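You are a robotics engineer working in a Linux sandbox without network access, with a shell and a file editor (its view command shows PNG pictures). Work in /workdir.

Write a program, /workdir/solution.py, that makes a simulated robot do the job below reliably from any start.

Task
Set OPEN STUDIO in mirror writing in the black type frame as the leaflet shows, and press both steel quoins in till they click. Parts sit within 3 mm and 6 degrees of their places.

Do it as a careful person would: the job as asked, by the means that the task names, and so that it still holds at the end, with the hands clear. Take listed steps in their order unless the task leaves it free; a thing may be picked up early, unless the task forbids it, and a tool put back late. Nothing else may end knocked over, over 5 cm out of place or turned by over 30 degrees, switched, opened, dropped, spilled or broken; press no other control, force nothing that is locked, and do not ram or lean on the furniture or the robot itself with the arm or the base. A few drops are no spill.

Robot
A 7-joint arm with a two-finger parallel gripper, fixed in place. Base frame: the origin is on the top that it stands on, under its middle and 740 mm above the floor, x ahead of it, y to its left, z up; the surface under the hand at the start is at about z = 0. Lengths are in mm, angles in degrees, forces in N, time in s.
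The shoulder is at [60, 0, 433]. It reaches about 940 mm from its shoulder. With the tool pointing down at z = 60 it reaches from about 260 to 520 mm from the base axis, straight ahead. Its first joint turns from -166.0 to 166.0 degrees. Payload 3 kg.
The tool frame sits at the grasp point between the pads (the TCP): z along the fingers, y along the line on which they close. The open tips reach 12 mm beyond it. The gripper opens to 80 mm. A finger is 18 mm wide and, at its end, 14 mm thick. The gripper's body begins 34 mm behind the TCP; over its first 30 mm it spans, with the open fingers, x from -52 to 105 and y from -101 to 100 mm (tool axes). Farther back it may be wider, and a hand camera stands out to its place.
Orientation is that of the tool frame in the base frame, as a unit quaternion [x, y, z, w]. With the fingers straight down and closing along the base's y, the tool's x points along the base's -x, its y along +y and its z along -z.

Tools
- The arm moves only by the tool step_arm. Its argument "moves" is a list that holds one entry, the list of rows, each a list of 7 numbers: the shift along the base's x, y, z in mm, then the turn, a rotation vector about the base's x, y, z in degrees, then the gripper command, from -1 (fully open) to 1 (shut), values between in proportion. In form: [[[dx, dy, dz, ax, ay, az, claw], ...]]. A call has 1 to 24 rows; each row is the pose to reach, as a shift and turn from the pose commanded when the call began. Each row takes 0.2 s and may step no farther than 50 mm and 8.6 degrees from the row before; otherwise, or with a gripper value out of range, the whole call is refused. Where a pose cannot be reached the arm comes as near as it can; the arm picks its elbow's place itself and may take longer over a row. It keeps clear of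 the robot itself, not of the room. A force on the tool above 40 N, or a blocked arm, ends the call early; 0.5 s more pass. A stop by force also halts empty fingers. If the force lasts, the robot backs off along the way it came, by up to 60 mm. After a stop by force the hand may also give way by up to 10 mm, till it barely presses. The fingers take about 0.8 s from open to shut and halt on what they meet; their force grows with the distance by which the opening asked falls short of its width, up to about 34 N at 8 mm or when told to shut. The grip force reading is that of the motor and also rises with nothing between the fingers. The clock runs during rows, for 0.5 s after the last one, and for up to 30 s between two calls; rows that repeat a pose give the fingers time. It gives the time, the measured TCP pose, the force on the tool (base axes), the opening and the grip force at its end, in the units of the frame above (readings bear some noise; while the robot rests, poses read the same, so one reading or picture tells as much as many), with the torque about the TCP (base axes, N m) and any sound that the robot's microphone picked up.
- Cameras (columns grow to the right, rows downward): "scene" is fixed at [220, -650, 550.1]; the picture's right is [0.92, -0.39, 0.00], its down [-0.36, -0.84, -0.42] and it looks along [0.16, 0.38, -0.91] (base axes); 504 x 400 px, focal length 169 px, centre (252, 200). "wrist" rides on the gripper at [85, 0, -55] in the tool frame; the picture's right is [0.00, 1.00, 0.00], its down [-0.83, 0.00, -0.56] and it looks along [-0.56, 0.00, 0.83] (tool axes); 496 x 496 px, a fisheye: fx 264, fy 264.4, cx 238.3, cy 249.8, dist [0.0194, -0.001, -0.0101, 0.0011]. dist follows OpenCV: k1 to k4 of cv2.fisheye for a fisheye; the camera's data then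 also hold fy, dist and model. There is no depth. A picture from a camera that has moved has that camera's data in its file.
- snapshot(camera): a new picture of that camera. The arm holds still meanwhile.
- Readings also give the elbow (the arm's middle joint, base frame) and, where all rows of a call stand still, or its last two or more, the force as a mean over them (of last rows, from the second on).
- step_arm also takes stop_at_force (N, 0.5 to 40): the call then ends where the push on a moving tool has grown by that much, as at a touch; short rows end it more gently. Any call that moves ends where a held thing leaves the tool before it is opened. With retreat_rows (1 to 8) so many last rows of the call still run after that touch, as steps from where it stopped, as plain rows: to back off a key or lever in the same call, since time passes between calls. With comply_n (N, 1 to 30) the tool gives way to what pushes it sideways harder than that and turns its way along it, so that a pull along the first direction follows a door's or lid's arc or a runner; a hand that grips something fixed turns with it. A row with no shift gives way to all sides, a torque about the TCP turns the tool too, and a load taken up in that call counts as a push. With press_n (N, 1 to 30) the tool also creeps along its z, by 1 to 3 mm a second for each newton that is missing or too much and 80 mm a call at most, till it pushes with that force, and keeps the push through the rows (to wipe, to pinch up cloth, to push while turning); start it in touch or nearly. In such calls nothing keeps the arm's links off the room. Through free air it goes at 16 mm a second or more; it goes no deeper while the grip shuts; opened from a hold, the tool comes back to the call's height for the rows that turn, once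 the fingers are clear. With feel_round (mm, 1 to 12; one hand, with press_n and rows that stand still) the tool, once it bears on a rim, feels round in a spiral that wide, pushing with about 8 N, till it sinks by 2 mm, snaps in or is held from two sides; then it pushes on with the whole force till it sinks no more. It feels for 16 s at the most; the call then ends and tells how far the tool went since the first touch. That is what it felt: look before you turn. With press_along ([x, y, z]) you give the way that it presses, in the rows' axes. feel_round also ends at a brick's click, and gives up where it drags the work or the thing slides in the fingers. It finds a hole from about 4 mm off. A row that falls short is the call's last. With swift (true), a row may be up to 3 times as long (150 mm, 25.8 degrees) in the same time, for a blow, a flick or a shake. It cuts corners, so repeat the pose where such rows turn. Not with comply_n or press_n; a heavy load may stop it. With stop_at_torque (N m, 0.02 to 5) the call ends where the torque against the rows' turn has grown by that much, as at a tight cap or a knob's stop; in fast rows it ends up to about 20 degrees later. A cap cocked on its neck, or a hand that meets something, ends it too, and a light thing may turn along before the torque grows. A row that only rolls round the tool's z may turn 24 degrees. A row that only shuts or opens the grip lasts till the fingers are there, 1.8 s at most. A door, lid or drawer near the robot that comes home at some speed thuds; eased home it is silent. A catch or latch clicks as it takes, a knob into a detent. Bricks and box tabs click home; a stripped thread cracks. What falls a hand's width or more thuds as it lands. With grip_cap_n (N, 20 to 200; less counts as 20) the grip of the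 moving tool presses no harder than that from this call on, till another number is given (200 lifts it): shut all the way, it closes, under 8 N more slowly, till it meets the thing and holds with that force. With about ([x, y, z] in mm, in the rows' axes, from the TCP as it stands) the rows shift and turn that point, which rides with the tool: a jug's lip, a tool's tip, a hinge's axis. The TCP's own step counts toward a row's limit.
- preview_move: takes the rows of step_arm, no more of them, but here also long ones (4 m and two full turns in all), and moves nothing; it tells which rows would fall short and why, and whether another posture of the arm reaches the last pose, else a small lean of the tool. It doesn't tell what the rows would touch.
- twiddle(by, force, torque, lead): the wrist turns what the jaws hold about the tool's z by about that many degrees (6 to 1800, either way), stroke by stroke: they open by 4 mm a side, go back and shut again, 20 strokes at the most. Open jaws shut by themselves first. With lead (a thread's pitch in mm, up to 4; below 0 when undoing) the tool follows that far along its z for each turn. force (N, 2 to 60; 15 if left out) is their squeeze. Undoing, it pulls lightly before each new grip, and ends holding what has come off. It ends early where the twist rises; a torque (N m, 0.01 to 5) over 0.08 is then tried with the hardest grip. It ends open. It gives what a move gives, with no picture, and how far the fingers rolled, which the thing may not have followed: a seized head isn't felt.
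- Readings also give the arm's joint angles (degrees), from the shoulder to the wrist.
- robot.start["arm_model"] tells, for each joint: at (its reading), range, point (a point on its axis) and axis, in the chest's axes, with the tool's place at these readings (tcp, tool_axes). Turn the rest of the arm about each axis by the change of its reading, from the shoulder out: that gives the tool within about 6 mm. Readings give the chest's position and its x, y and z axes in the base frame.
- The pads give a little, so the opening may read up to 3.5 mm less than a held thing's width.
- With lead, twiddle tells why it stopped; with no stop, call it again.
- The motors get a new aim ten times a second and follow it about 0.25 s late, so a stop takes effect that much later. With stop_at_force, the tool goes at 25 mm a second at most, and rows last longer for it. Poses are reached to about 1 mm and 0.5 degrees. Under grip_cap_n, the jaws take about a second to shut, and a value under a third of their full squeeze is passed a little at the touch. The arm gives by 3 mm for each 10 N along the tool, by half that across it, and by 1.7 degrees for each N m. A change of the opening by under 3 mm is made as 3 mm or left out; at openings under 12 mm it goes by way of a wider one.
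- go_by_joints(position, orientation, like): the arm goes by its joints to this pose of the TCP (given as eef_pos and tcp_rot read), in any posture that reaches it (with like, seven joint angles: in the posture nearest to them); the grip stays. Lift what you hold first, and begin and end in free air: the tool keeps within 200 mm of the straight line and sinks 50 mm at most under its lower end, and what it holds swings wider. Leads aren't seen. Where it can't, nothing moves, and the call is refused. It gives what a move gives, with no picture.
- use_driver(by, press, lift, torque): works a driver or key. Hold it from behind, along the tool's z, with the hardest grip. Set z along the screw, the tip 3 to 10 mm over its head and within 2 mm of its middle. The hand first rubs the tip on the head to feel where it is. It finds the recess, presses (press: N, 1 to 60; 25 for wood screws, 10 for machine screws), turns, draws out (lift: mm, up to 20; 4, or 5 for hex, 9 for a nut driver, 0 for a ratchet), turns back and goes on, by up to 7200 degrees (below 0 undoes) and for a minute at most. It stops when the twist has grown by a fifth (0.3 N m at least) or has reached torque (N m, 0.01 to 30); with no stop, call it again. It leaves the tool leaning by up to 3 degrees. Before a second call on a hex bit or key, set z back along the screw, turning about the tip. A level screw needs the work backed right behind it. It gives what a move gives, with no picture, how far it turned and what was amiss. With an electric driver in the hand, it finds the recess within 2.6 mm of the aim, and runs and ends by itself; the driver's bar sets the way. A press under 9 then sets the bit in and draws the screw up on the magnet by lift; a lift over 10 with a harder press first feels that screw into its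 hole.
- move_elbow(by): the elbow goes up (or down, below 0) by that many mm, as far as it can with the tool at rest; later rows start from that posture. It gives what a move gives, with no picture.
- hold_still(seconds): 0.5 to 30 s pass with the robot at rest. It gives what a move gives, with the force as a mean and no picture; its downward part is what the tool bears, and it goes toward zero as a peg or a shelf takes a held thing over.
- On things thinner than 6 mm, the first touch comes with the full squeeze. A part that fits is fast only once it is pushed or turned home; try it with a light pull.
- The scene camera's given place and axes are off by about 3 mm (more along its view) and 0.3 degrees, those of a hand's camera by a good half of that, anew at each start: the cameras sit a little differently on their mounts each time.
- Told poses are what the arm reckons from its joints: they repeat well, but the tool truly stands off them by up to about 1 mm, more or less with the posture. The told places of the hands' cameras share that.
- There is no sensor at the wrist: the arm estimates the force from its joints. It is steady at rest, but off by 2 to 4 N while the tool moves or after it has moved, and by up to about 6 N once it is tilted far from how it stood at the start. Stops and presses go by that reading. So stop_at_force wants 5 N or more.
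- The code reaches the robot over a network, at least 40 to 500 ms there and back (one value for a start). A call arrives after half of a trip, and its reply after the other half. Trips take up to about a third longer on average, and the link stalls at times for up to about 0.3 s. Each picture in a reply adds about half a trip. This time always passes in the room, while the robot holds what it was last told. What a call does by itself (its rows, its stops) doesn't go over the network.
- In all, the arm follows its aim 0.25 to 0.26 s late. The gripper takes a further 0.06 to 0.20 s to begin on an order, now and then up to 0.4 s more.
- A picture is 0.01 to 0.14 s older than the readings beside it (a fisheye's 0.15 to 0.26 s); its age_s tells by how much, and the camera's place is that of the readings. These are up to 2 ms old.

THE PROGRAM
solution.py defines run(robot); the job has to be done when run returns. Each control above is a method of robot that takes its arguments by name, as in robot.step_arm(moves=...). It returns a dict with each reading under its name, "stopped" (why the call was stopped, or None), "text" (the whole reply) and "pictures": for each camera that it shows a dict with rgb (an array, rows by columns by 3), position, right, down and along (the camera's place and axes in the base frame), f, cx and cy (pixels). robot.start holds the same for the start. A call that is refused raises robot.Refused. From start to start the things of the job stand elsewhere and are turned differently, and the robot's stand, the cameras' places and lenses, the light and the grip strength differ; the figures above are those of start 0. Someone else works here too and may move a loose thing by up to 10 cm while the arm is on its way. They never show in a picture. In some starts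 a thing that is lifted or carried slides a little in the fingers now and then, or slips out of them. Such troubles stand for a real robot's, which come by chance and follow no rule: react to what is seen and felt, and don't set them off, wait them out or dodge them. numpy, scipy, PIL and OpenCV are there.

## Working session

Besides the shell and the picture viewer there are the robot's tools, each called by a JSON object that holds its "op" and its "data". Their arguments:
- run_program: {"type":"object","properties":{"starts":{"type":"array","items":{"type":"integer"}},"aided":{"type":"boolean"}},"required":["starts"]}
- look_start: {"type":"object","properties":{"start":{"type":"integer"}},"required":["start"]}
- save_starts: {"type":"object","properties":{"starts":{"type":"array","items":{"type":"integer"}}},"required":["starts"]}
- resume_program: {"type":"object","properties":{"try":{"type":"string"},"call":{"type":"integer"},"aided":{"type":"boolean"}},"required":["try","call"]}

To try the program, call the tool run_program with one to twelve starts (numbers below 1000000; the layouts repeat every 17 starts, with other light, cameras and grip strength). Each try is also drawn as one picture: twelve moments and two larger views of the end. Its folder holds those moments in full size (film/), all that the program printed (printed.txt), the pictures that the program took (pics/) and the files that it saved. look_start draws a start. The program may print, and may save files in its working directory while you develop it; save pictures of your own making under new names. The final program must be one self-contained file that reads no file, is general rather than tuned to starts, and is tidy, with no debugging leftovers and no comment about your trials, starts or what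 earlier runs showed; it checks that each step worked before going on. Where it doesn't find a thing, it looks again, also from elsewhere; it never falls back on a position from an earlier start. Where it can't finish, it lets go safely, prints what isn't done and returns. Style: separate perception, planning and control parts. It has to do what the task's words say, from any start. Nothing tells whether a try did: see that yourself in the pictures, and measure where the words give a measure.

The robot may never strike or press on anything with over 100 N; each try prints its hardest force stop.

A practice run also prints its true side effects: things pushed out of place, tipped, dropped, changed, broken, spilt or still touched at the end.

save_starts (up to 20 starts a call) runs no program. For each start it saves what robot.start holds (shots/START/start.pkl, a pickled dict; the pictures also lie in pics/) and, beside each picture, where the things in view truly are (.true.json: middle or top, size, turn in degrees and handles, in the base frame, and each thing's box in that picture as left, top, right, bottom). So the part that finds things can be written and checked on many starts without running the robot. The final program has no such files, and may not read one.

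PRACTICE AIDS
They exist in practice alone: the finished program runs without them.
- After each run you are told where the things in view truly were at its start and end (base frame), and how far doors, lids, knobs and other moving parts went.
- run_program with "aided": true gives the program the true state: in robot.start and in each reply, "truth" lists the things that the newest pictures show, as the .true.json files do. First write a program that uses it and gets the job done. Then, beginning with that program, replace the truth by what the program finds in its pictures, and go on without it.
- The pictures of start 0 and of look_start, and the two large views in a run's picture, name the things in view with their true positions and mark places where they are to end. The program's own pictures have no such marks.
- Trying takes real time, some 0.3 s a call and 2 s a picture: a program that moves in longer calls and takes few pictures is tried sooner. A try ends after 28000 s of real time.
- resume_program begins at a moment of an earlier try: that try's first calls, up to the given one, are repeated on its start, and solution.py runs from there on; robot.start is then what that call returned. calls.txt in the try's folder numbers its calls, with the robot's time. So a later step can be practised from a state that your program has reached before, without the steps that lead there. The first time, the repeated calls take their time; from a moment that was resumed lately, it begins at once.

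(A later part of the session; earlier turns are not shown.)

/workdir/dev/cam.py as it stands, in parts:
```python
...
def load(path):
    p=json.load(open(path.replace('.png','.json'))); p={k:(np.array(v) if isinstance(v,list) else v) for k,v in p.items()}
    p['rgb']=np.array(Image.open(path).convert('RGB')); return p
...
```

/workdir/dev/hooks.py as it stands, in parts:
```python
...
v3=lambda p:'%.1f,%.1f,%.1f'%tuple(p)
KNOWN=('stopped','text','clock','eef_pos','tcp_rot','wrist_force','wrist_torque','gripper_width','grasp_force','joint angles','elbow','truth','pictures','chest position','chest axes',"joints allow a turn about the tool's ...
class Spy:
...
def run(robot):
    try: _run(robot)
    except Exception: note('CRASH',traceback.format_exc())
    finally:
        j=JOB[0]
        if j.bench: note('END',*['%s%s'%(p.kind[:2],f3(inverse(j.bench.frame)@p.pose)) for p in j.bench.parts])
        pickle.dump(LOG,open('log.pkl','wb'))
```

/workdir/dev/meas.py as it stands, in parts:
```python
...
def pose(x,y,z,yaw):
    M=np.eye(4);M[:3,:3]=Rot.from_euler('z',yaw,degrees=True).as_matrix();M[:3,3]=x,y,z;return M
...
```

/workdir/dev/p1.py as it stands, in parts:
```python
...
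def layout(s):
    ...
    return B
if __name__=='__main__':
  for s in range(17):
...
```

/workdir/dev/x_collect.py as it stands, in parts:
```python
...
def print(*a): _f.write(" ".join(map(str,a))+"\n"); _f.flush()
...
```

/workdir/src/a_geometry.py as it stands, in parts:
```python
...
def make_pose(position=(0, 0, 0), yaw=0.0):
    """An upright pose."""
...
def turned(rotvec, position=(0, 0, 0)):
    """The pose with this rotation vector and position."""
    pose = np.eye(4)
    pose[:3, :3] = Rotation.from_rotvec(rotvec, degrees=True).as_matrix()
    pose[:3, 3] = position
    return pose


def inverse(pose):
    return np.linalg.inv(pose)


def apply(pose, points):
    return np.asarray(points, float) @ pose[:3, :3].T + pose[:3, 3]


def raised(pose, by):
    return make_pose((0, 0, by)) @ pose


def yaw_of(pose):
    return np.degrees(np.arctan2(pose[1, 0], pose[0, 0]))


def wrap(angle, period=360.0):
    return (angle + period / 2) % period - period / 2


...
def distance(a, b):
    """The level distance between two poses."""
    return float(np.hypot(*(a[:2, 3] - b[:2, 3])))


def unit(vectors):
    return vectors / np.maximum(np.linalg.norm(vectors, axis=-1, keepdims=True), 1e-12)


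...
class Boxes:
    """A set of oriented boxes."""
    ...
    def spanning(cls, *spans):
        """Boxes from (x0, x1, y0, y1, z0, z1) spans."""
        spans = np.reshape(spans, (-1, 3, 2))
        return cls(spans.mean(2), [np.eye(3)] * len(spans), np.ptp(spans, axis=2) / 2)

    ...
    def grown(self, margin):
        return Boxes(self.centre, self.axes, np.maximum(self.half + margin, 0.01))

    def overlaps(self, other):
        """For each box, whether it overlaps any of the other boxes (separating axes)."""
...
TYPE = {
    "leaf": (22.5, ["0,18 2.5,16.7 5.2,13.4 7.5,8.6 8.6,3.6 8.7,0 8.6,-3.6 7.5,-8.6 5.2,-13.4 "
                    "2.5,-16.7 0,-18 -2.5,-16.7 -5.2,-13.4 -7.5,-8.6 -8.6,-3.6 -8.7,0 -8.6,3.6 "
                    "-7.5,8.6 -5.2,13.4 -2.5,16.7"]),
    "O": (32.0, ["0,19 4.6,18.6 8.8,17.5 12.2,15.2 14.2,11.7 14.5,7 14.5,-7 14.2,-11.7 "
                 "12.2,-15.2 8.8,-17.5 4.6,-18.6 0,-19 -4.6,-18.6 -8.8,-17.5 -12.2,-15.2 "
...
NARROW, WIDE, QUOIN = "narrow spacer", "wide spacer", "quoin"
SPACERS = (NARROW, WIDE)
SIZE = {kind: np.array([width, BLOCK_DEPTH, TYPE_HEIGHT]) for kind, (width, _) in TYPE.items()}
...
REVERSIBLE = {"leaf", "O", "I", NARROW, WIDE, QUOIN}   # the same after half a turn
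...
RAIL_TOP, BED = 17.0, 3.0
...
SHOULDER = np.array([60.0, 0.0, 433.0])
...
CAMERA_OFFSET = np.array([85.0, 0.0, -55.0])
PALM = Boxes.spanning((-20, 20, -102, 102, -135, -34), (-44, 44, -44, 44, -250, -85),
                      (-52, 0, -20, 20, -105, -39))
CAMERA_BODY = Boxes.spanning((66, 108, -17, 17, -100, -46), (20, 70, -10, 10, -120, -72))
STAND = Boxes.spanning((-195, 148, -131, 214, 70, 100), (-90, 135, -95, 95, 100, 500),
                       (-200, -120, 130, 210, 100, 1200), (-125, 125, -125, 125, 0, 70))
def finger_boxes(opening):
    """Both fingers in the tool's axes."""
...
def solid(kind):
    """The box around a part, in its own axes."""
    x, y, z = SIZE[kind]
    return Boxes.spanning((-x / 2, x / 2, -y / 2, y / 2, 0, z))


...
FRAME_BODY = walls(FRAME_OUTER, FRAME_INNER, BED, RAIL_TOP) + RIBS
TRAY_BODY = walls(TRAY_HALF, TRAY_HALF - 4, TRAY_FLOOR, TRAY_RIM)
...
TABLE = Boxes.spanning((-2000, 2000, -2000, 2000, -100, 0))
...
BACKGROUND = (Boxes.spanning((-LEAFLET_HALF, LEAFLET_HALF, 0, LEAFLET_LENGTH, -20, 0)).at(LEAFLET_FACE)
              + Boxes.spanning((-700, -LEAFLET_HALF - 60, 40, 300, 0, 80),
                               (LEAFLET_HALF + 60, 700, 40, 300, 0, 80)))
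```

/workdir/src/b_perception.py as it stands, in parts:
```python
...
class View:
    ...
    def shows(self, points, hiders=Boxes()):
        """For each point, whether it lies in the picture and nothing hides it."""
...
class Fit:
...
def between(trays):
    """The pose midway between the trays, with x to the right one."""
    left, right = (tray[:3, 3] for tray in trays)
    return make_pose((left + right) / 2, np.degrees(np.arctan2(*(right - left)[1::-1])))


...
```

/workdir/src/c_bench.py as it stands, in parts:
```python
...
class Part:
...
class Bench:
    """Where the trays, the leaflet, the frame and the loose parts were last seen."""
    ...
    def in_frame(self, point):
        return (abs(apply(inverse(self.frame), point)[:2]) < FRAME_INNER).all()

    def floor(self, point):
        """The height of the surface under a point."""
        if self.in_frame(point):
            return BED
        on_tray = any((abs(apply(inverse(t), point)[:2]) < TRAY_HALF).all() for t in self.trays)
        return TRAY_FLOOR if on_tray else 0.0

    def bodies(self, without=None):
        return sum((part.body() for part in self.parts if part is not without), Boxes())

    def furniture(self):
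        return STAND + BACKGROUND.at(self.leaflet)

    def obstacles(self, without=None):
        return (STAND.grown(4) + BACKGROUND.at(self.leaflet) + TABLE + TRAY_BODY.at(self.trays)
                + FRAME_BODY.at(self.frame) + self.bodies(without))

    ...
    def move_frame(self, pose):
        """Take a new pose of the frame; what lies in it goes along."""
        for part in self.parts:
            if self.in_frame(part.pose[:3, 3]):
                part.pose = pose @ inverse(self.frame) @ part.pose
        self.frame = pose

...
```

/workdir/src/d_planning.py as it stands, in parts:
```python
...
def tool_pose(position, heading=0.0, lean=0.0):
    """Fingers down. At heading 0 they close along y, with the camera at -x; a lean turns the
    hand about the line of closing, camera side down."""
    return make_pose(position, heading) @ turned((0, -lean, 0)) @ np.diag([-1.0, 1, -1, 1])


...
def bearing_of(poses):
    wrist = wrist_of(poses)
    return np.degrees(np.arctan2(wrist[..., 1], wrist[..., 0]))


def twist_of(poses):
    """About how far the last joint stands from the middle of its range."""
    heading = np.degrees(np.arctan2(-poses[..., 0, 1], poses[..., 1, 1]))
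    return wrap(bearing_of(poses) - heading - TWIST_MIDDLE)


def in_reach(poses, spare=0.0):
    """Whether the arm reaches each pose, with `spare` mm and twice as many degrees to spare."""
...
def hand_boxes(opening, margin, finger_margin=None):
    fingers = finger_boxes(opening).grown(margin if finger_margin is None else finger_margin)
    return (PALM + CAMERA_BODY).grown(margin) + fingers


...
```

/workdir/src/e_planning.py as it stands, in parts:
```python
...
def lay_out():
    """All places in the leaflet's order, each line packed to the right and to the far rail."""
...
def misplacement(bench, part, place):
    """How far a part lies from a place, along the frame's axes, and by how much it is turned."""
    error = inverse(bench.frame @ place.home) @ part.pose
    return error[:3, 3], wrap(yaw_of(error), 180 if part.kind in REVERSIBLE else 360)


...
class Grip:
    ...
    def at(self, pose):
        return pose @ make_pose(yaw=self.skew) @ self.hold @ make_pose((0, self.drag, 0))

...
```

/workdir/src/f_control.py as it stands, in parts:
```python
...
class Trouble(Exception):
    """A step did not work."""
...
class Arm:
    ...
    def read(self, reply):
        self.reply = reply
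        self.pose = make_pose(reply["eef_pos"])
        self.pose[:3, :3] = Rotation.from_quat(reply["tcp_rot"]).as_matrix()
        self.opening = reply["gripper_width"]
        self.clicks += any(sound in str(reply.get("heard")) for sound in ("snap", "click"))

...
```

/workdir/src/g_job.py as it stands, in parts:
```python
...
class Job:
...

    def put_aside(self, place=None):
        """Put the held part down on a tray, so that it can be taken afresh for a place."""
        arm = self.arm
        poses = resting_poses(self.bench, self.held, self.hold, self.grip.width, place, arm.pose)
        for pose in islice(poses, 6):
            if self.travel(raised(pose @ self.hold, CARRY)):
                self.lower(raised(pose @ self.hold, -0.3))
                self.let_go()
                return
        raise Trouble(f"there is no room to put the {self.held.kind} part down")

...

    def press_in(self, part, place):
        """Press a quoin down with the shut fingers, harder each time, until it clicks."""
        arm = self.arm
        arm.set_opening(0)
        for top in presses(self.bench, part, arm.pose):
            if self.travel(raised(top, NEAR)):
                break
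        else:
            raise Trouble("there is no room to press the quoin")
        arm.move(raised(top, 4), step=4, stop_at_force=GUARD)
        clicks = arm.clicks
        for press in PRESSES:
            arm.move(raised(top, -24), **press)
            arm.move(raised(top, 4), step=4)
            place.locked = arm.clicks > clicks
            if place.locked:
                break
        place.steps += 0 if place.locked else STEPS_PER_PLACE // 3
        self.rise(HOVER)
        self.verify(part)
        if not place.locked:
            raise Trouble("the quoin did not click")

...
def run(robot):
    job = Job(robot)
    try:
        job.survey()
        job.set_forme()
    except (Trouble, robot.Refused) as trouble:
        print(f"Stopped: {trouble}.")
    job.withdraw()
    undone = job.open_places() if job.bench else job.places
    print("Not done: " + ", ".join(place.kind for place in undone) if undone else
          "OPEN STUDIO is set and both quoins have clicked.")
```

```bash
cd /workdir; export OMP_NUM_THREADS=1; sed -n '/^551 /,/^566/p' runs/017_start55/dev.txt | cut -c1-260; grep -n "^END" runs/017_start55/dev.txt | cut -c1-600; sed -n '/== place 12/,/== place 13/p' runs/017_start55/dev.txt | grep "review" | cut -c1-200;  sed -n '/== place 11/,/== place 12/p' runs/017_start55/dev.txt | cut -c1-160 | tail -22; echo; sed -n '/== place 6/,$p' runs/017_start62/dev.txt | head -24 | cut -c1-170; echo; sed -n '/== place 7/,$p' runs/017_start64/dev.txt | head -60 | grep -v " take \| rise \| let_go " | cut -c1-170
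```

```text
551  snap 85 approach/_approach
   review qu(0.1,-0.0,0.0|-0.0)
   grip quoin lean 0 drag 0 skew 0 axis 0 h 20
552  853s take 346.6,-697.3,54.1 f 0.0,-1.5,-0.4 w 59.5   
553  855s take 346.7,-698.2,24.8 f 0.7,-0.9,0.0 w 59.5   
554  857s take 346.8,-698.1,24.8 f 0.7,-0.3,0.1 w 45.6   
555  860s take 346.6,-697.6,63.0 f -0.2,-1.1,-3.4 w 45.6   
557  863s travel F-39.2,-56.5,60.6 f -1.0,1.8,-1.6 w 45.6   [-54, 41, 2, 125, -5, 14, -123]
558  snap 86 inspect_frame/hover_over
   held quoin (-1.3,1.3,0.0|-0.1,0.1,0.1) 0.94
559  865s land F-38.0,-57.6,51.5 f 0.2,2.2,-3.0 w 45.6   
560  868s lower F-38.6,-57.4,24.2 f -0.0,1.6,0.1 w 45.6 STOP stopped in row 11: GUARD  
561  869s let_go F-38.6,-57.5,24.1 f -0.1,1.8,-0.5 w 51.5   
562  871s rise F-38.6,-57.7,69.3 f 0.2,0.9,-1.4 w 51.5   
563  snap 87 inspect_frame/verify
   review IF(-38.0,-8.6,2.8|-0.2) quF(-39.6,-56.6,2.9|0.2)
564  873s push_home F-38.4,-56.9,69.1 f 0.1,0.8,-1.3 w 0.0   
TROUBLE the I part cannot be reached
565  877s push_home F-38.4,-56.9,69.1 f 0.1,0.8,-1.5 w 0.0   
TROUBLE the I part cannot be reached
566  881s push_home F-38.4,-56.9,69.1 f -0.0,0.8,-1.4 w 0.0   
680:END wi(0.1,-34.8,2.9|-0.0) N(-38.4,48.2,2.8|-0.0) na(0.7,21.4,2.7|-0.1) T(41.0,-5.9,2.8|-0.1) le(69.0,48.1,3.0|0.1) I(-38.0,-8.6,2.8|-0.2) le(-67.4,48.1,2.7|-0.2) E(-10.8,48.3,2.7|-0.2) qu(38.9,-56.1,2.8|-0.4) U(14.2,-5.9,2.8|0.0) O(42.0,48.1,2.9|0.1) P(12.9,48.2,2.9|0.0) qu(-39.6,-56.6,2.9|0.2) D(-15.6,-6.0,2.8|0.4) S(66.8,-6.0,2.8|-0.2) O(-61.2,-5.9,2.9|-0.7)
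   review O(-0.2,0.7,0.0|-0.1)
   review IF(-38.2,-6.2,2.8|0.1) OF(-61.9,-24.8,2.9|-0.1)
   review IF(-38.4,-5.8,2.8|-0.0) OF(-61.6,-5.9,2.9|0.2)
422  660s take 228.6,-163.8,63.2 f -0.2,-0.6,-3.7 w 41.2   
424  664s travel F-44.9,-25.0,60.7 f -0.9,1.2,-1.4 w 41.2   [-56, 42, 2, 120, -5, 18, -35]
425  snap 65 inspect_frame/hover_over
   held I (-0.6,0.2,0.1|-0.0,0.0,-0.0) 0.94
426  666s land F-44.1,-25.0,52.3 f -0.1,-0.4,-0.8 w 41.2   
427  669s lower F-44.5,-25.2,24.7 f -0.0,1.3,0.0 w 41.2   
428  670s land F-41.6,-25.1,24.4 f -3.9,1.2,-0.7 w 41.2   
429  672s lower F-41.6,-25.0,23.5 f -1.8,1.8,0.8 w 41.2   
430  673s let_go F-41.4,-25.0,23.3 f -0.6,1.7,0.4 w 48.4   
431  675s rise F-41.2,-25.3,68.7 f -1.8,-0.4,-1.3 w 48.4   
432  snap 66 inspect_frame/verify
   review IF(-38.6,-24.8,2.8|0.7) DF(-16.5,-6.6,2.8|0.6)
433  677s push_home F-41.5,-25.4,68.5 f -1.8,-0.3,-1.2 w 0.0   
435  678s travel F-38.4,-62.2,59.5 f -2.7,2.2,-3.1 w 0.0   [-53, 40, 2, 126, -5, 14, -33]
436  681s push_home F-38.8,-61.9,29.8 f -1.3,1.5,0.2 w 0.0   
437  683s push_home F-38.4,-43.5,30.2 f -0.7,-0.5,-1.5 w 0.0   
438  685s push_home F-38.4,-40.6,30.2 f 0.3,0.1,-1.7 w 0.0   
439  686s push_home F-38.4,-41.7,30.2 f -0.8,1.1,-1.2 w 0.0   
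440  688s rise F-38.3,-41.8,75.0 f -0.1,1.2,-2.6 w 0.0   
441  snap 67 inspect_frame/verify
   review IF(-38.8,-5.8,2.8|0.3) DF(-16.1,-6.0,2.8|0.2)
== place 12 O (-61.0,-5.9,3.0|0.0)

== place 6 narrow spacer (0.0,20.9,3.0|0.0)
248  423s approach F-66.7,15.6,77.2 f 2.1,-2.0,0.1 w 26.1   
249  424s approach F-66.7,15.6,77.2 f 2.2,-2.0,0.1 w 26.1   
250  425s approach F-66.7,15.6,77.2 f 2.2,-2.0,0.1 w 26.1   
251  426s approach F-66.7,15.6,77.2 f 2.1,-2.0,0.1 w 26.1   
252  428s approach F-66.7,15.6,77.2 f 2.2,-2.0,0.1 w 38.0   
253  429s approach F-66.7,15.6,77.2 f 2.1,-1.9,-0.0 w 38.0   
254  431s approach F-66.7,15.6,77.2 f 2.1,-1.9,0.1 w 38.0   
255  432s approach F-66.7,15.6,77.2 f 2.1,-1.9,-0.0 w 38.0   
256  433s approach F-66.7,15.6,77.2 f 2.1,-2.0,0.1 w 26.1   
257  435s approach F-66.7,15.6,77.2 f 2.1,-2.0,0.1 w 26.1   
258  436s approach F-66.7,15.6,77.2 f 2.3,-1.9,0.1 w 26.1   
259  437s approach F-66.7,15.6,77.2 f 2.2,-2.0,0.1 w 26.1   
260  438s approach F-66.7,15.6,77.2 f 2.2,-2.0,0.2 w 26.1   
261  440s approach F-66.7,15.6,77.2 f 2.2,-2.1,0.2 w 26.1   
262  441s approach F-66.7,15.6,77.2 f 2.2,-2.0,0.1 w 26.1   
263  442s approach F-66.7,15.6,77.2 f 2.1,-2.0,0.2 w 26.1   
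TROUBLE the narrow spacer part cannot be reached
264  443s approach F-66.7,15.6,77.2 f 2.2,-2.0,0.2 w 26.1   
265  444s approach F-66.7,15.6,77.2 f 2.2,-2.0,0.2 w 26.1   
266  446s approach F-66.7,15.6,77.2 f 2.2,-2.0,0.1 w 26.1   
267  447s approach F-66.7,15.6,77.2 f 2.3,-2.0,0.1 w 26.1   
268  448s approach F-66.7,15.6,77.1 f 2.2,-2.0,0.1 w 38.0   
269  450s approach F-66.7,15.6,77.1 f 2.2,-2.0,0.1 w 38.0   

== place 7 S (66.2,-5.9,3.0|0.0)
262  436s approach F0.9,-0.3,67.9 f -1.6,0.2,1.4 w 56.3   
264  439s travel 280.9,235.1,70.7 f 0.5,-0.5,-0.1 w 56.3   [45, 29, 5, 162, 14, -10, 33]
265  snap 38 approach/_approach
   review S(0.3,-0.3,0.0|0.1)
   grip S lean 0 drag 0 skew 0 axis 1 h 20
271  452s travel F63.1,-25.3,60.6 f -1.4,-0.1,-0.2 w 41.2   [32, 45, 10, 115, -19, 21, -28]
272  453s move_elbow F63.3,-25.1,60.8 f -1.4,-0.1,-0.0 w 41.2   [32, 45, 10, 115, -19, 21, -28]
273  snap 39 inspect_frame/hover_over
   held S (-1.0,-1.1,0.4|0.1,0.0,-0.1) 0.84
275  457s travel 662.1,286.3,62.8 f -0.6,-2.5,0.6 w 41.2   [19, 55, 7, 94, -11, 33, -28]
276  458s move_elbow 661.9,286.4,62.8 f -0.4,-2.4,0.6 w 41.2   [19, 55, 7, 94, -11, 33, -28]
277  462s lower 662.7,286.8,25.4 f 0.6,-1.8,2.5 w 41.2   
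280  snap 40 verify/let_go
   review S(0.1,0.2,0.0|-0.2)
281  467s approach 662.4,286.4,69.5 f 0.1,-1.1,0.3 w 56.3   
283  469s travel 663.1,285.5,70.6 f -0.4,-1.4,0.1 w 56.3   [18, 54, 7, 94, -11, 33, -28]
284  470s move_elbow 663.1,285.5,70.5 f -0.4,-1.4,0.1 w 56.3   [18, 54, 7, 94, -11, 33, -28]
285  snap 41 approach/_approach
   review S(-0.2,0.2,0.0|0.1)
   grip S lean 0 drag 0 skew 0 axis 1 h 20
291  482s travel F63.1,-24.4,60.9 f -1.7,0.4,-0.6 w 41.2   [31, 45, 10, 115, -20, 22, -27]
292  484s move_elbow F62.8,-24.8,61.0 f -1.5,0.3,-0.7 w 41.2   [31, 45, 10, 115, -20, 22, -27]
293  snap 42 inspect_frame/hover_over
   held S (-0.1,-1.2,0.3|-0.0,0.1,-0.0) 0.92
295  488s travel 662.5,285.7,63.3 f 0.7,-2.1,-0.6 w 41.2   [19, 54, 7, 93, -10, 33, -28]
296  491s lower 662.7,286.0,25.0 f 0.0,-2.9,2.1 w 41.2   
299  snap 43 verify/let_go
   review S(0.3,0.3,0.0|-0.2)
300  497s approach 662.2,286.2,69.7 f -0.5,-2.4,-0.8 w 56.3   
302  499s travel 663.0,285.5,69.7 f 0.2,-1.9,-0.2 w 56.3   [19, 54, 7, 94, -10, 33, -28]
303  snap 44 approach/_approach
   review S(0.2,0.1,0.0|0.1)
   grip S lean 0 drag 0 skew 0 axis 1 h 20
309  511s travel F63.2,-24.3,60.5 f -1.8,-0.6,0.5 w 41.2   [31, 45, 10, 115, -20, 21, -27]
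310  512s move_elbow F62.9,-24.8,60.5 f -1.8,-0.6,0.5 w 41.2   [31, 45, 10, 115, -20, 21, -27]
311  snap 45 inspect_frame/hover_over
   held S (-0.7,-1.1,0.3|0.0,0.0,-0.1) 0.88
313  516s travel 662.8,285.5,63.3 f -0.8,-2.1,0.1 w 41.2   [19, 54, 7, 94, -11, 32, -28]
314  518s move_elbow 662.6,285.6,63.0 f -1.2,-2.6,0.5 w 41.2   [19, 54, 7, 94, -11, 32, -28]
315  521s lower 662.4,286.4,25.1 f -0.2,-2.7,2.8 w 41.2   
318  snap 46 verify/let_go
```

```bash
cd /workdir; export OMP_NUM_THREADS=1; grep -v PREVIEW runs/017_start62/dev.txt | sed -n '/^23[0-9] /,/^248 /p' | cut -c1-150 | tail -16; sed -n '/^36 /,/^46 /p' runs/017_start62/dev.txt | cut -c1-150;  cat > dev/e5.py <<'E'
exec(open('/workdir/dev/lib.py').read())
L=pickle.load(open('runs/017_start62/log.pkl','rb')); l=L[-1]; b=l['bench']
B=Bench(b['trays'],b['leaflet'],b['frame']); B.parts=[Part(*p) for p in b['parts']]
P=l['pose']; print(l['n'],in_reach(P),twist_of(P))
O=B.obstacles()
for m in (0,1.5,3,8):
    h=hand_boxes(26,m,0).at(P); print(m,np.nonzero(h.overlaps(O)),np.nonzero(O.overlaps(h)))
E
python3 dev/e5.py; ls runs/008_start18 runs/016_start51 | head -20
```

```text
235  405s push_home F-66.9,7.5,31.7 f 2.2,-0.8,1.1 w 0.0   
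236  407s rise F-67.0,7.6,76.5 f 2.3,-1.7,-0.8 w 0.0   
237  snap 36 inspect_frame/verify
   review leF(-67.2,38.9,3.1|-0.4)
238  409s push_home F-66.8,7.8,76.5 f 2.3,-1.8,-0.8 w 0.0   
240  410s travel F-67.5,6.5,59.2 f 1.2,-1.8,0.2 w 0.0   [15, 41, 28, 171, 33, -33, -142]
241  412s move_elbow F-67.3,6.7,59.2 f 0.9,-1.1,0.5 w 0.0   [36, 36, 4, 173, 5, -29, -114]
242  414s push_home F-66.5,6.8,30.9 f 0.9,-1.4,0.9 w 0.0   
243  416s push_home F-66.2,14.6,32.0 f 1.4,-1.6,0.3 w 0.0   
244  418s push_home F-66.7,17.5,31.7 f 1.5,-1.4,0.3 w 0.0   
245  419s push_home F-67.3,15.4,31.5 f 1.7,-1.5,0.1 w 0.0   
246  421s rise F-66.9,15.6,77.3 f 2.1,-1.8,-0.0 w 0.0   
247  snap 37 inspect_frame/verify
   review leF(-67.0,46.8,3.1|-0.6) NF(-38.5,48.1,3.0|-1.2)
== place 6 narrow spacer (0.0,20.9,3.0|0.0)
248  423s approach F-66.7,15.6,77.2 f 2.1,-2.0,0.1 w 26.1   
36  77s approach 433.8,-87.5,159.9 f 1.2,0.4,0.2 w 68.0   
38  82s travel F72.3,103.1,160.3 f -0.0,-1.3,1.1 w 68.0   [20, 10, 34, 162, -32, 11, -49]
39  84s travel 143.3,311.4,69.8 f 1.4,-0.4,-0.1 w 68.0   [68, 32, -8, 148, -93, -4, 20]
40  85s move_elbow 143.3,311.4,70.1 f 1.5,-0.1,-0.2 w 68.0   [68, 32, -8, 149, -93, -4, 20]
41  snap 9 approach/_approach
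   FORGET leaf (138.6,307.5,5.3|134.1)
   discover missing []
   review 
TROUBLE the leaf part was not where it had been
42  88s approach 143.3,311.4,70.0 f 1.4,-0.2,-0.1 w 36.0   
44  92s travel 164.3,322.6,70.2 f 2.2,1.4,0.1 w 36.0   [46, 32, 10, 148, -87, 5, -82]
45  94s move_elbow 164.3,322.6,70.2 f 1.3,-0.3,0.4 w 36.0   [73, 30, -12, 154, -54, -7, -108]
46  snap 10 approach/_approach
247 False -62.88547369040458
0 (array([], dtype=int64),) (array([], dtype=int64),)
1.5 (array([], dtype=int64),) (array([], dtype=int64),)
3 (array([], dtype=int64),) (array([], dtype=int64),)
8 (array([0]),) (array([0]),)
runs/008_start18:
calls.txt
dev.txt
film
film.png
log.pkl
pics
printed.txt
solution.py

runs/016_start51:
calls.txt
dev.txt
film
film.png
log.pkl
pics
printed.txt
solution.py
```

```bash
cd /workdir; cat > dev/mock.py <<'E'
# offline kinematic mock: python3 dev/mock.py FIRST LAST [wild] ; V=1 for a trace
exec(open('/workdir/dev/p1.py').read().split("if __name__")[0])
import os,traceback
V=os.environ.get('V'); LENS=dict(f=264,fy=264.4,cx=238.3,cy=249.8,dist=[0.0194,-0.001,-0.0101,0.0011],model='fisheye',rgb=np.zeros((496,496,3),np.uint8))
CAM=np.eye(4); CAM[:3,:3]=np.column_stack([(0,1,0),unit(np.array([-.83,0,-.56])),unit(np.array([-.56,0,.83]))]); CAM[:3,3]=CAMERA_OFFSET
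def say(*a):
    if V: print(W.calls,*a)
def free_spot(B,p,r,rng,turn=180):
    for _ in range(200):
        d=rng.uniform(20,r); a=rng.uniform(0,6.3); xy=p.pose[:2,3]+d*np.array([np.cos(a),np.sin(a)])
        q=make_pose((*xy,B.floor((*xy,0))),yaw_of(p.pose)+rng.uniform(-turn,turn)); b=solid(p.kind).at(raised(q,.5))
        if (not b.grown((6,6,0)).overlaps(B.obstacles(without=p)).any() and not b.grown((25,25,80)).overlaps(B.furniture()).any() and not B.in_frame(q[:3,3])
            and np.hypot(*(xy-(60,0)))<800): return q
class World:
    class Refused(Exception): pass
    def __init__(s,seed,wild):
        s.rng=rng=np.random.default_rng(seed); s.B=B=layout(seed%17); s.calls=0; s.events=[]; s.held=None; s.w=80.; s.locked=set()
        B.leaflet=B.leaflet@make_pose((rng.uniform(-5,5),rng.uniform(-2,4),0))
        if wild:
            for _ in range(300):
                f=make_pose(apply(between(B.trays),(rng.uniform(-45,45),rng.uniform(-70,50),0)),rng.uniform(0,360)); b=FRAME_BODY.at(raised(f,.5))
                if not b.grown((6,6,0)).overlaps(TRAY_BODY.at(B.trays)+B.bodies()+B.furniture()).any(): B.frame=f; break
            for p in rng.choice([p for p in B.parts if p.kind in TYPE],2,replace=False):
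                q=free_spot(B,p,100,rng); p.pose=p.pose if q is None else q
        s.pose=tool_pose((*B.frame[:2,3],200),bearing_of(tool_pose((*B.frame[:2,3],200)))+45); s.aim=s.pose
        s.bias=rng.normal(0,.7,3)*(1,1,.3); s.mover=rng.integers(0,25); s.slip=rng.random()<.4
        s.start=s.reply(None)
    def reply(s,stopped,**k): return dict(stopped=stopped,eef_pos=s.pose[:3,3].copy(),tcp_rot=Rotation.from_matrix(s.pose[:3,:3]).as_quat(),gripper_width=s.w,elbow=SHOULDER,**{'joint angles':np.zeros(7)},**k)
    def preview_move(s,moves): s.calls+=1; return {}
    def move_elbow(s,by): return s.reply(None)
    def snapshot(s,camera):
        s.calls+=1; c=s.pose@CAM
        return {'pictures':{'wrist':dict(LENS,position=c[:3,3],right=c[:3,0],down=c[:3,1],along=c[:3,2])}}
    def settle(s,p):
        p.pose=make_pose((*p.pose[:2,3],s.B.floor(p.pose[:3,3])),yaw_of(p.pose))
    def claw(s,w):
        B=s.B
        if s.held and w>s.w+1: s.settle(s.held); s.held=None
        if not s.held and w<s.w:
            gap=Boxes.spanning((-9,9,-s.w/2,s.w/2,-6,12)).at(s.pose)
            hit=[p for p in B.parts if gap.overlaps(p.body()).any()]
            if len(hit)>1: s.events.append('two in grip')
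            if hit:
                p=hit[0]; y=s.pose[:3,1]; ax=int(abs(y@p.pose[:3,1])>abs(y@p.pose[:3,0])); a=p.pose[:3,ax]*np.sign(p.pose[:3,ax]@y)
                if w<SIZE[p.kind][ax]:
                    p.pose=p.pose@make_pose(yaw=np.degrees(np.arcsin(np.cross(a,y)[2]))); p.pose[:3,3]+=y*(y@(s.pose[:3,3]-p.pose[:3,3]))
                    s.held=p; s.rel=inverse(s.pose)@p.pose; s.w=SIZE[p.kind][ax]-.4; say('grasp',p.kind)
        if not s.held: s.w=w
    def step_arm(s,moves,stop_at_force=None):
        s.calls+=1; B=s.B; rng=s.rng; R=np.array(moves[0]); assert len(R)<=24
        d=np.diff(np.vstack([np.zeros(7),R]),axis=0); assert np.linalg.norm(d[:,:3],axis=1).max()<=50,'step'
        rr=Rotation.from_rotvec(np.vstack([np.zeros(3),R[:,3:6]]),degrees=True); assert np.degrees((rr[1:]*rr[:-1].inv()).magnitude()).max()<=8.6,'turn'
        s.claw(40*(1-R[0,6])); P=[]; last=s.pose; stick=rng.uniform(-.6,.6,3)*(abs(R[-1,:3]).max()>.01)
        for r in R:
            g=np.eye(4); g[:3,:3]=turned(r[3:6])[:3,:3]@s.aim[:3,:3]; g[:3,3]=s.aim[:3,3]+r[:3]
            n=int(np.linalg.norm(g[:3,3]-last[:3,3])/(.4 if stop_at_force or abs(d[:,:3]).max()<4 else 6))+1
            for t in np.arange(1,n+1)/n:
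                q=g.copy(); q[:3,3]=last[:3,3]*(1-t)+g[:3,3]*t; P.append(q)
            last=g
        P=np.array(P); way=P[-1,:3,3]-s.pose[:3,3]; level=abs(way[2])<.5*np.hypot(*way[:2])
        if not s.held and np.linalg.norm(way)>100:
            s.mover-=1
            if s.mover==0:
                p=min((p for p in B.parts),key=lambda p:distance(p.pose,P[-1])); q=None if B.in_frame(p.pose[:3,3]) else free_spot(B,p,100,rng,40)
                if q is not None: p.pose=q; say('MOVED',p.kind)
        if s.held and s.slip and np.linalg.norm(way)>30 and way[2]>-5 and rng.random()<.04:
            s.rel=inverse(s.pose)@raised(s.pose@s.rel,-rng.uniform(3,9)); say('SLIDE')
        pushed=None
        if s.w<1 and level and stop_at_force:
            c=[p for p in B.parts if finger_boxes(0).at(P).overlaps(p.body()).any()]; pushed=min(c,key=lambda p:abs((inverse(B.frame)@p.pose)[0,3]-(inverse(B.frame)@s.pose)[0,3]),default=None)
        body=(PALM+CAMERA_BODY+finger_boxes(s.w)).grown(-.5)
        if s.held: body=body+solid(s.held.kind).grown((-.7,-.7,-.2)).at(s.rel)
        O=STAND+BACKGROUND.at(B.leaflet)+TABLE+TRAY_BODY.at(B.trays)+FRAME_BODY.at(B.frame)+sum((p.body() for p in B.parts if p is not s.held and p is not pushed),Boxes())
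        H=body.at(P).overlaps(O).reshape(len(P),-1); H&=~body.at(s.pose).overlaps(O); hit=H.any(1); stopped=None; extra={}
        end=P[-1]
        if hit.any():
            i=np.argmax(hit); k=np.argmax(H[i]); q=min((p for p in B.parts),key=lambda p:distance(p.pose,s.pose))
            if q.kind==QUOIN and s.w<1 and way[2]<-15 and distance(q.pose,s.pose)<5:
                if rng.random()<.6 and q not in s.locked: s.locked.add(q); extra['heard']='snap'
            elif not stop_at_force and k<len(body.half)-bool(s.held): s.events.append('hit %d@%d'%(k,s.calls))
            elif not stop_at_force and level: s.events.append('load hit@%d'%s.calls)
            elif k<5: s.events.append('palm touch@%d'%s.calls)
            if stop_at_force or way[2]<0: stopped='force'; end=P[i-1] if i else s.pose; say('stop',k)
        if pushed:
            F=inverse(B.frame); home=min((pl for pl in lay_out() if pl.kind==pushed.kind),key=lambda pl:abs(pl.home[0,3]-(F@pushed.pose)[0,3]))
            for _ in range(300):
                if not finger_boxes(0).at(end).overlaps(pushed.body()).any() or (F@pushed.pose)[1,3]>=home.home[1,3]: break
                q=F@pushed.pose; pushed.pose=B.frame@make_pose((q[0,3],q[1,3]+.25,BED),180*round(yaw_of(q)/180))
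        s.aim=end; s.pose=make_pose(0*stick if stopped else stick*(1,1,.5))@end
        if s.held: s.held.pose=s.pose@s.rel
        return s.reply(stopped,**extra)
def noisy(pose,k=1.):
    r=W.rng; return make_pose(W.pose[:3,:3]@W.bias*(1,1,0)*.6)@pose@make_pose((*r.normal(0,.3*k,2),0),r.normal(0,.3*k))
def _judge(b,view,kind,guess,hiders,span):
    for p in W.B.parts:
        e=inverse(guess)@p.pose; per=180 if kind in REVERSIBLE else 360
        if p.kind==kind and p is not W.held and (abs(e[:2,3])<np.array(span[:2])+2).all() and abs(wrap(yaw_of(e),per))<12 and abs(e[2,3])<4:
            q=noisy(guess@make_pose((*e[:2,3],0),wrap(yaw_of(e),per)),(.3 if kind in SPACERS else 1)*(4 if W.rng.random()<.01 else 1)); return Part(kind,q,.85),Fit(q,.9,.9,1)
    return Part(kind,guess,0.),Fit(guess,.2,.2,1)
Bench.judge=_judge
def guess_parts(view,kinds,hiders):
    for p in W.B.parts:
        if p.kind in kinds and distance(p.pose,view.pose)<min(1.4*view.eye[2],230)-30:
            t=p.pose[:3,3]+(0,0,min(SIZE[p.kind][2],21.5))
            if view.shows(t[None],hiders)[0]: yield p.kind,make_pose(view.eye+(t-view.eye)*(25-view.eye[2])/(t[2]-view.eye[2]),yaw_of(p.pose))
def fit_held(view,kind,guess,closing):
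    t=W.held.pose; t=t@make_pose(yaw=180) if abs(wrap(yaw_of(t)-yaw_of(guess)))>90 else t
    return Fit(make_pose(W.pose[:3,:3]@W.bias*(1,1,0)*.4)@noisy(t,.4),.9,.9,1)
def _track(b,view): b.move_frame(noisy(W.B.frame,.5)); return True
Bench.track_frame=_track
def _survey(j):
    B=W.B; j.bench=Bench(B.trays,noisy(B.leaflet,.5)@make_pose((0,W.rng.normal(0,.7),0)),noisy(B.frame)); j.bench.parts=[Part(p.kind,noisy(p.pose,1.5),.8) for p in B.parts]; W.job=j
Job.survey=_survey
_ti=Trouble.__init__
def _tinit(t,*a): _ti(t,*a); W.troubles.append(a[0]); say('TROUBLE',*a)
Trouble.__init__=_tinit
if V:
    for n in ('put_aside','push_home','press_in','land','find'):
        def mk(n,f):
            def g(j,*a):
                r=f(j,*a); say(n,[getattr(x,'kind',x) for x in a][:1],r); return r
            return g
        setattr(Job,n,mk(n,getattr(Job,n)))
if __name__=='__main__':
  import io,contextlib
  for seed in range(int(sys.argv[1]),int(sys.argv[2])+1):
    W=World(seed,len(sys.argv)>3); W.troubles=[]; t0=time.time(); out=io.StringIO()
    try:
        with contextlib.redirect_stdout(sys.stdout if V else out): run(W)
    except Exception: out.write('CRASH '+traceback.format_exc()[-500:])
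    bad=[pl.kind for pl in lay_out() if not any(p.kind==pl.kind and np.hypot(*misplacement(W.B,p,pl)[0][:2])<3.2 for p in W.B.parts)]
    o=out.getvalue().strip().split('\nNot done')[0]
    print(seed,'L%d'%(seed%17),'%.0fs'%(time.time()-t0),W.calls,'OK' if o.startswith('OPEN') and not bad else 'FAIL '+o[:600]+str(bad[:2]),*W.events[:4],*['%s x%d;'%(k.replace('the ','').replace(' part',''),n) for k,n in Counter(W.troubles).most_common(3) if n>1 or 'had been' not in k],flush=True)
E
export OMP_NUM_THREADS=1; (timeout 550 python3 dev/mock.py 0 7 > /tmp/m1.txt 2>&1 &  timeout 550 python3 dev/mock.py 8 16 > /tmp/m2.txt 2>&1; wait); cat /tmp/m1.txt /tmp/m2.txt | cut -c1-330
```

```text
0 L0 5s 438 OK
1 L1 9s 465 OK load hit@443
2 L2 5s 459 FAIL Stopped: the S part could not be set: None.['S', 'T'] S could not be set: None x1;
3 L3 6s 480 OK load hit@218 load hit@301 load hit@328 load hit@458
4 L4 5s 509 OK
5 L5 8s 481 OK load hit@294 load hit@415 load hit@455
6 L6 17s 534 OK load hit@144 there is no room to put E down x1;
7 L7 13s 518 OK
8 L8 7s 498 OK
9 L9 4s 436 OK load hit@88 load hit@305
10 L10 9s 489 OK
11 L11 71s 228 FAIL Stopped: the leaf part could not be set: the leaf part cannot be reached.['leaf', 'narrow spacer'] leaf cannot be reached x24; leaf met something in frame x1; leaf could not be set: leaf cannot be reached x1;
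12 L12 8s 471 OK load hit@7 load hit@352 quoin did not click x1;
13 L13 12s 475 OK
14 L14 16s 589 FAIL Stopped: the I part could not be set: None.['I', 'O'] load hit@243 load hit@425 I could not be set: None x1;
15 L15 41s 497 FAIL Stopped: the leaf part could not be set: the leaf part cannot be reached.['leaf', 'O'] leaf cannot be reached x31; leaf could not be set: leaf cannot be reached x1;
16 L16 5s 463 OK load hit@61 load hit@145 load hit@213 load hit@269
```

```bash
cd /workdir; export OMP_NUM_THREADS=1; V=1 python3 dev/mock.py 16 16 | grep -B3 -A3 "^6[0-2] " | head -20; sed -i "s/s.events.append('load hit@%d'%s.calls)/s.events.append('load hit@%d'%s.calls); say('LOADHIT',f3(s.pose),f3(P[i]),f3(P[-1]),f3(P[i]@s.rel),np.nonzero(O.overlaps(body.at(P[i]))))/" dev/mock.py;  V=1 python3 dev/mock.py 16 16 | grep -B2 LOADHIT | head -12;  V=1 python3 dev/mock.py 15 15 | grep -B12 -m1 "TROUBLE.*reached"; V=1 python3 dev/mock.py 11 11 | grep -B12 -m1 "TROUBLE.*reached"; V=1 python3 dev/mock.py 14 14 | tail -22 | head -12
```

```text
34 grasp O
45 land ['O'] True
54 push_home ['O'] True
61 grasp P
61 stop 11
73 land ['P'] True
82 push_home ['P'] True
89 grasp E
54 push_home ['O'] True
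61 grasp P
61 LOADHIT (308.7,24.6,25.5|-49.3) (308.5,24.1,25.2|-49.3) (308.5,24.1,25.2|-49.3) (307.9,24.7,5.1|-49.3) (array([8]),)
--
138 push_home ['N'] True
145 grasp leaf
145 LOADHIT (614.5,-289.0,25.7|134.9) (615.1,-289.0,25.4|134.9) (615.1,-289.0,25.4|134.9) (615.9,-289.8,5.0|-45.1) (array([13]),)
--
205 push_home ['narrow spacer'] True
213 grasp S
213 LOADHIT (364.6,-32.3,25.5|139.4) (364.0,-31.9,25.3|139.4) (364.0,-31.9,25.3|139.4) (363.6,-31.4,5.0|-40.6) (array([8]),)
--
16 TROUBLE the leaf part cannot be reached
159 push_home ['leaf'] False
166 grasp leaf
172 stop 5
173 TROUBLE the leaf part met something in the frame
178 stop 5
179 land ['leaf'] False
182 stop 11
185 put_aside ['leaf'] None
192 grasp leaf
199 stop 11
203 land ['leaf'] True
204 push_home ['leaf'] False
204 TROUBLE the leaf part cannot be reached
510 grasp I
514 land ['I'] False
520 put_aside ['I'] None
527 grasp I
531 land ['I'] False
534 stop 11
537 put_aside ['I'] None
544 grasp I
548 land ['I'] False
551 stop 11
554 put_aside ['I'] None
561 grasp I
```

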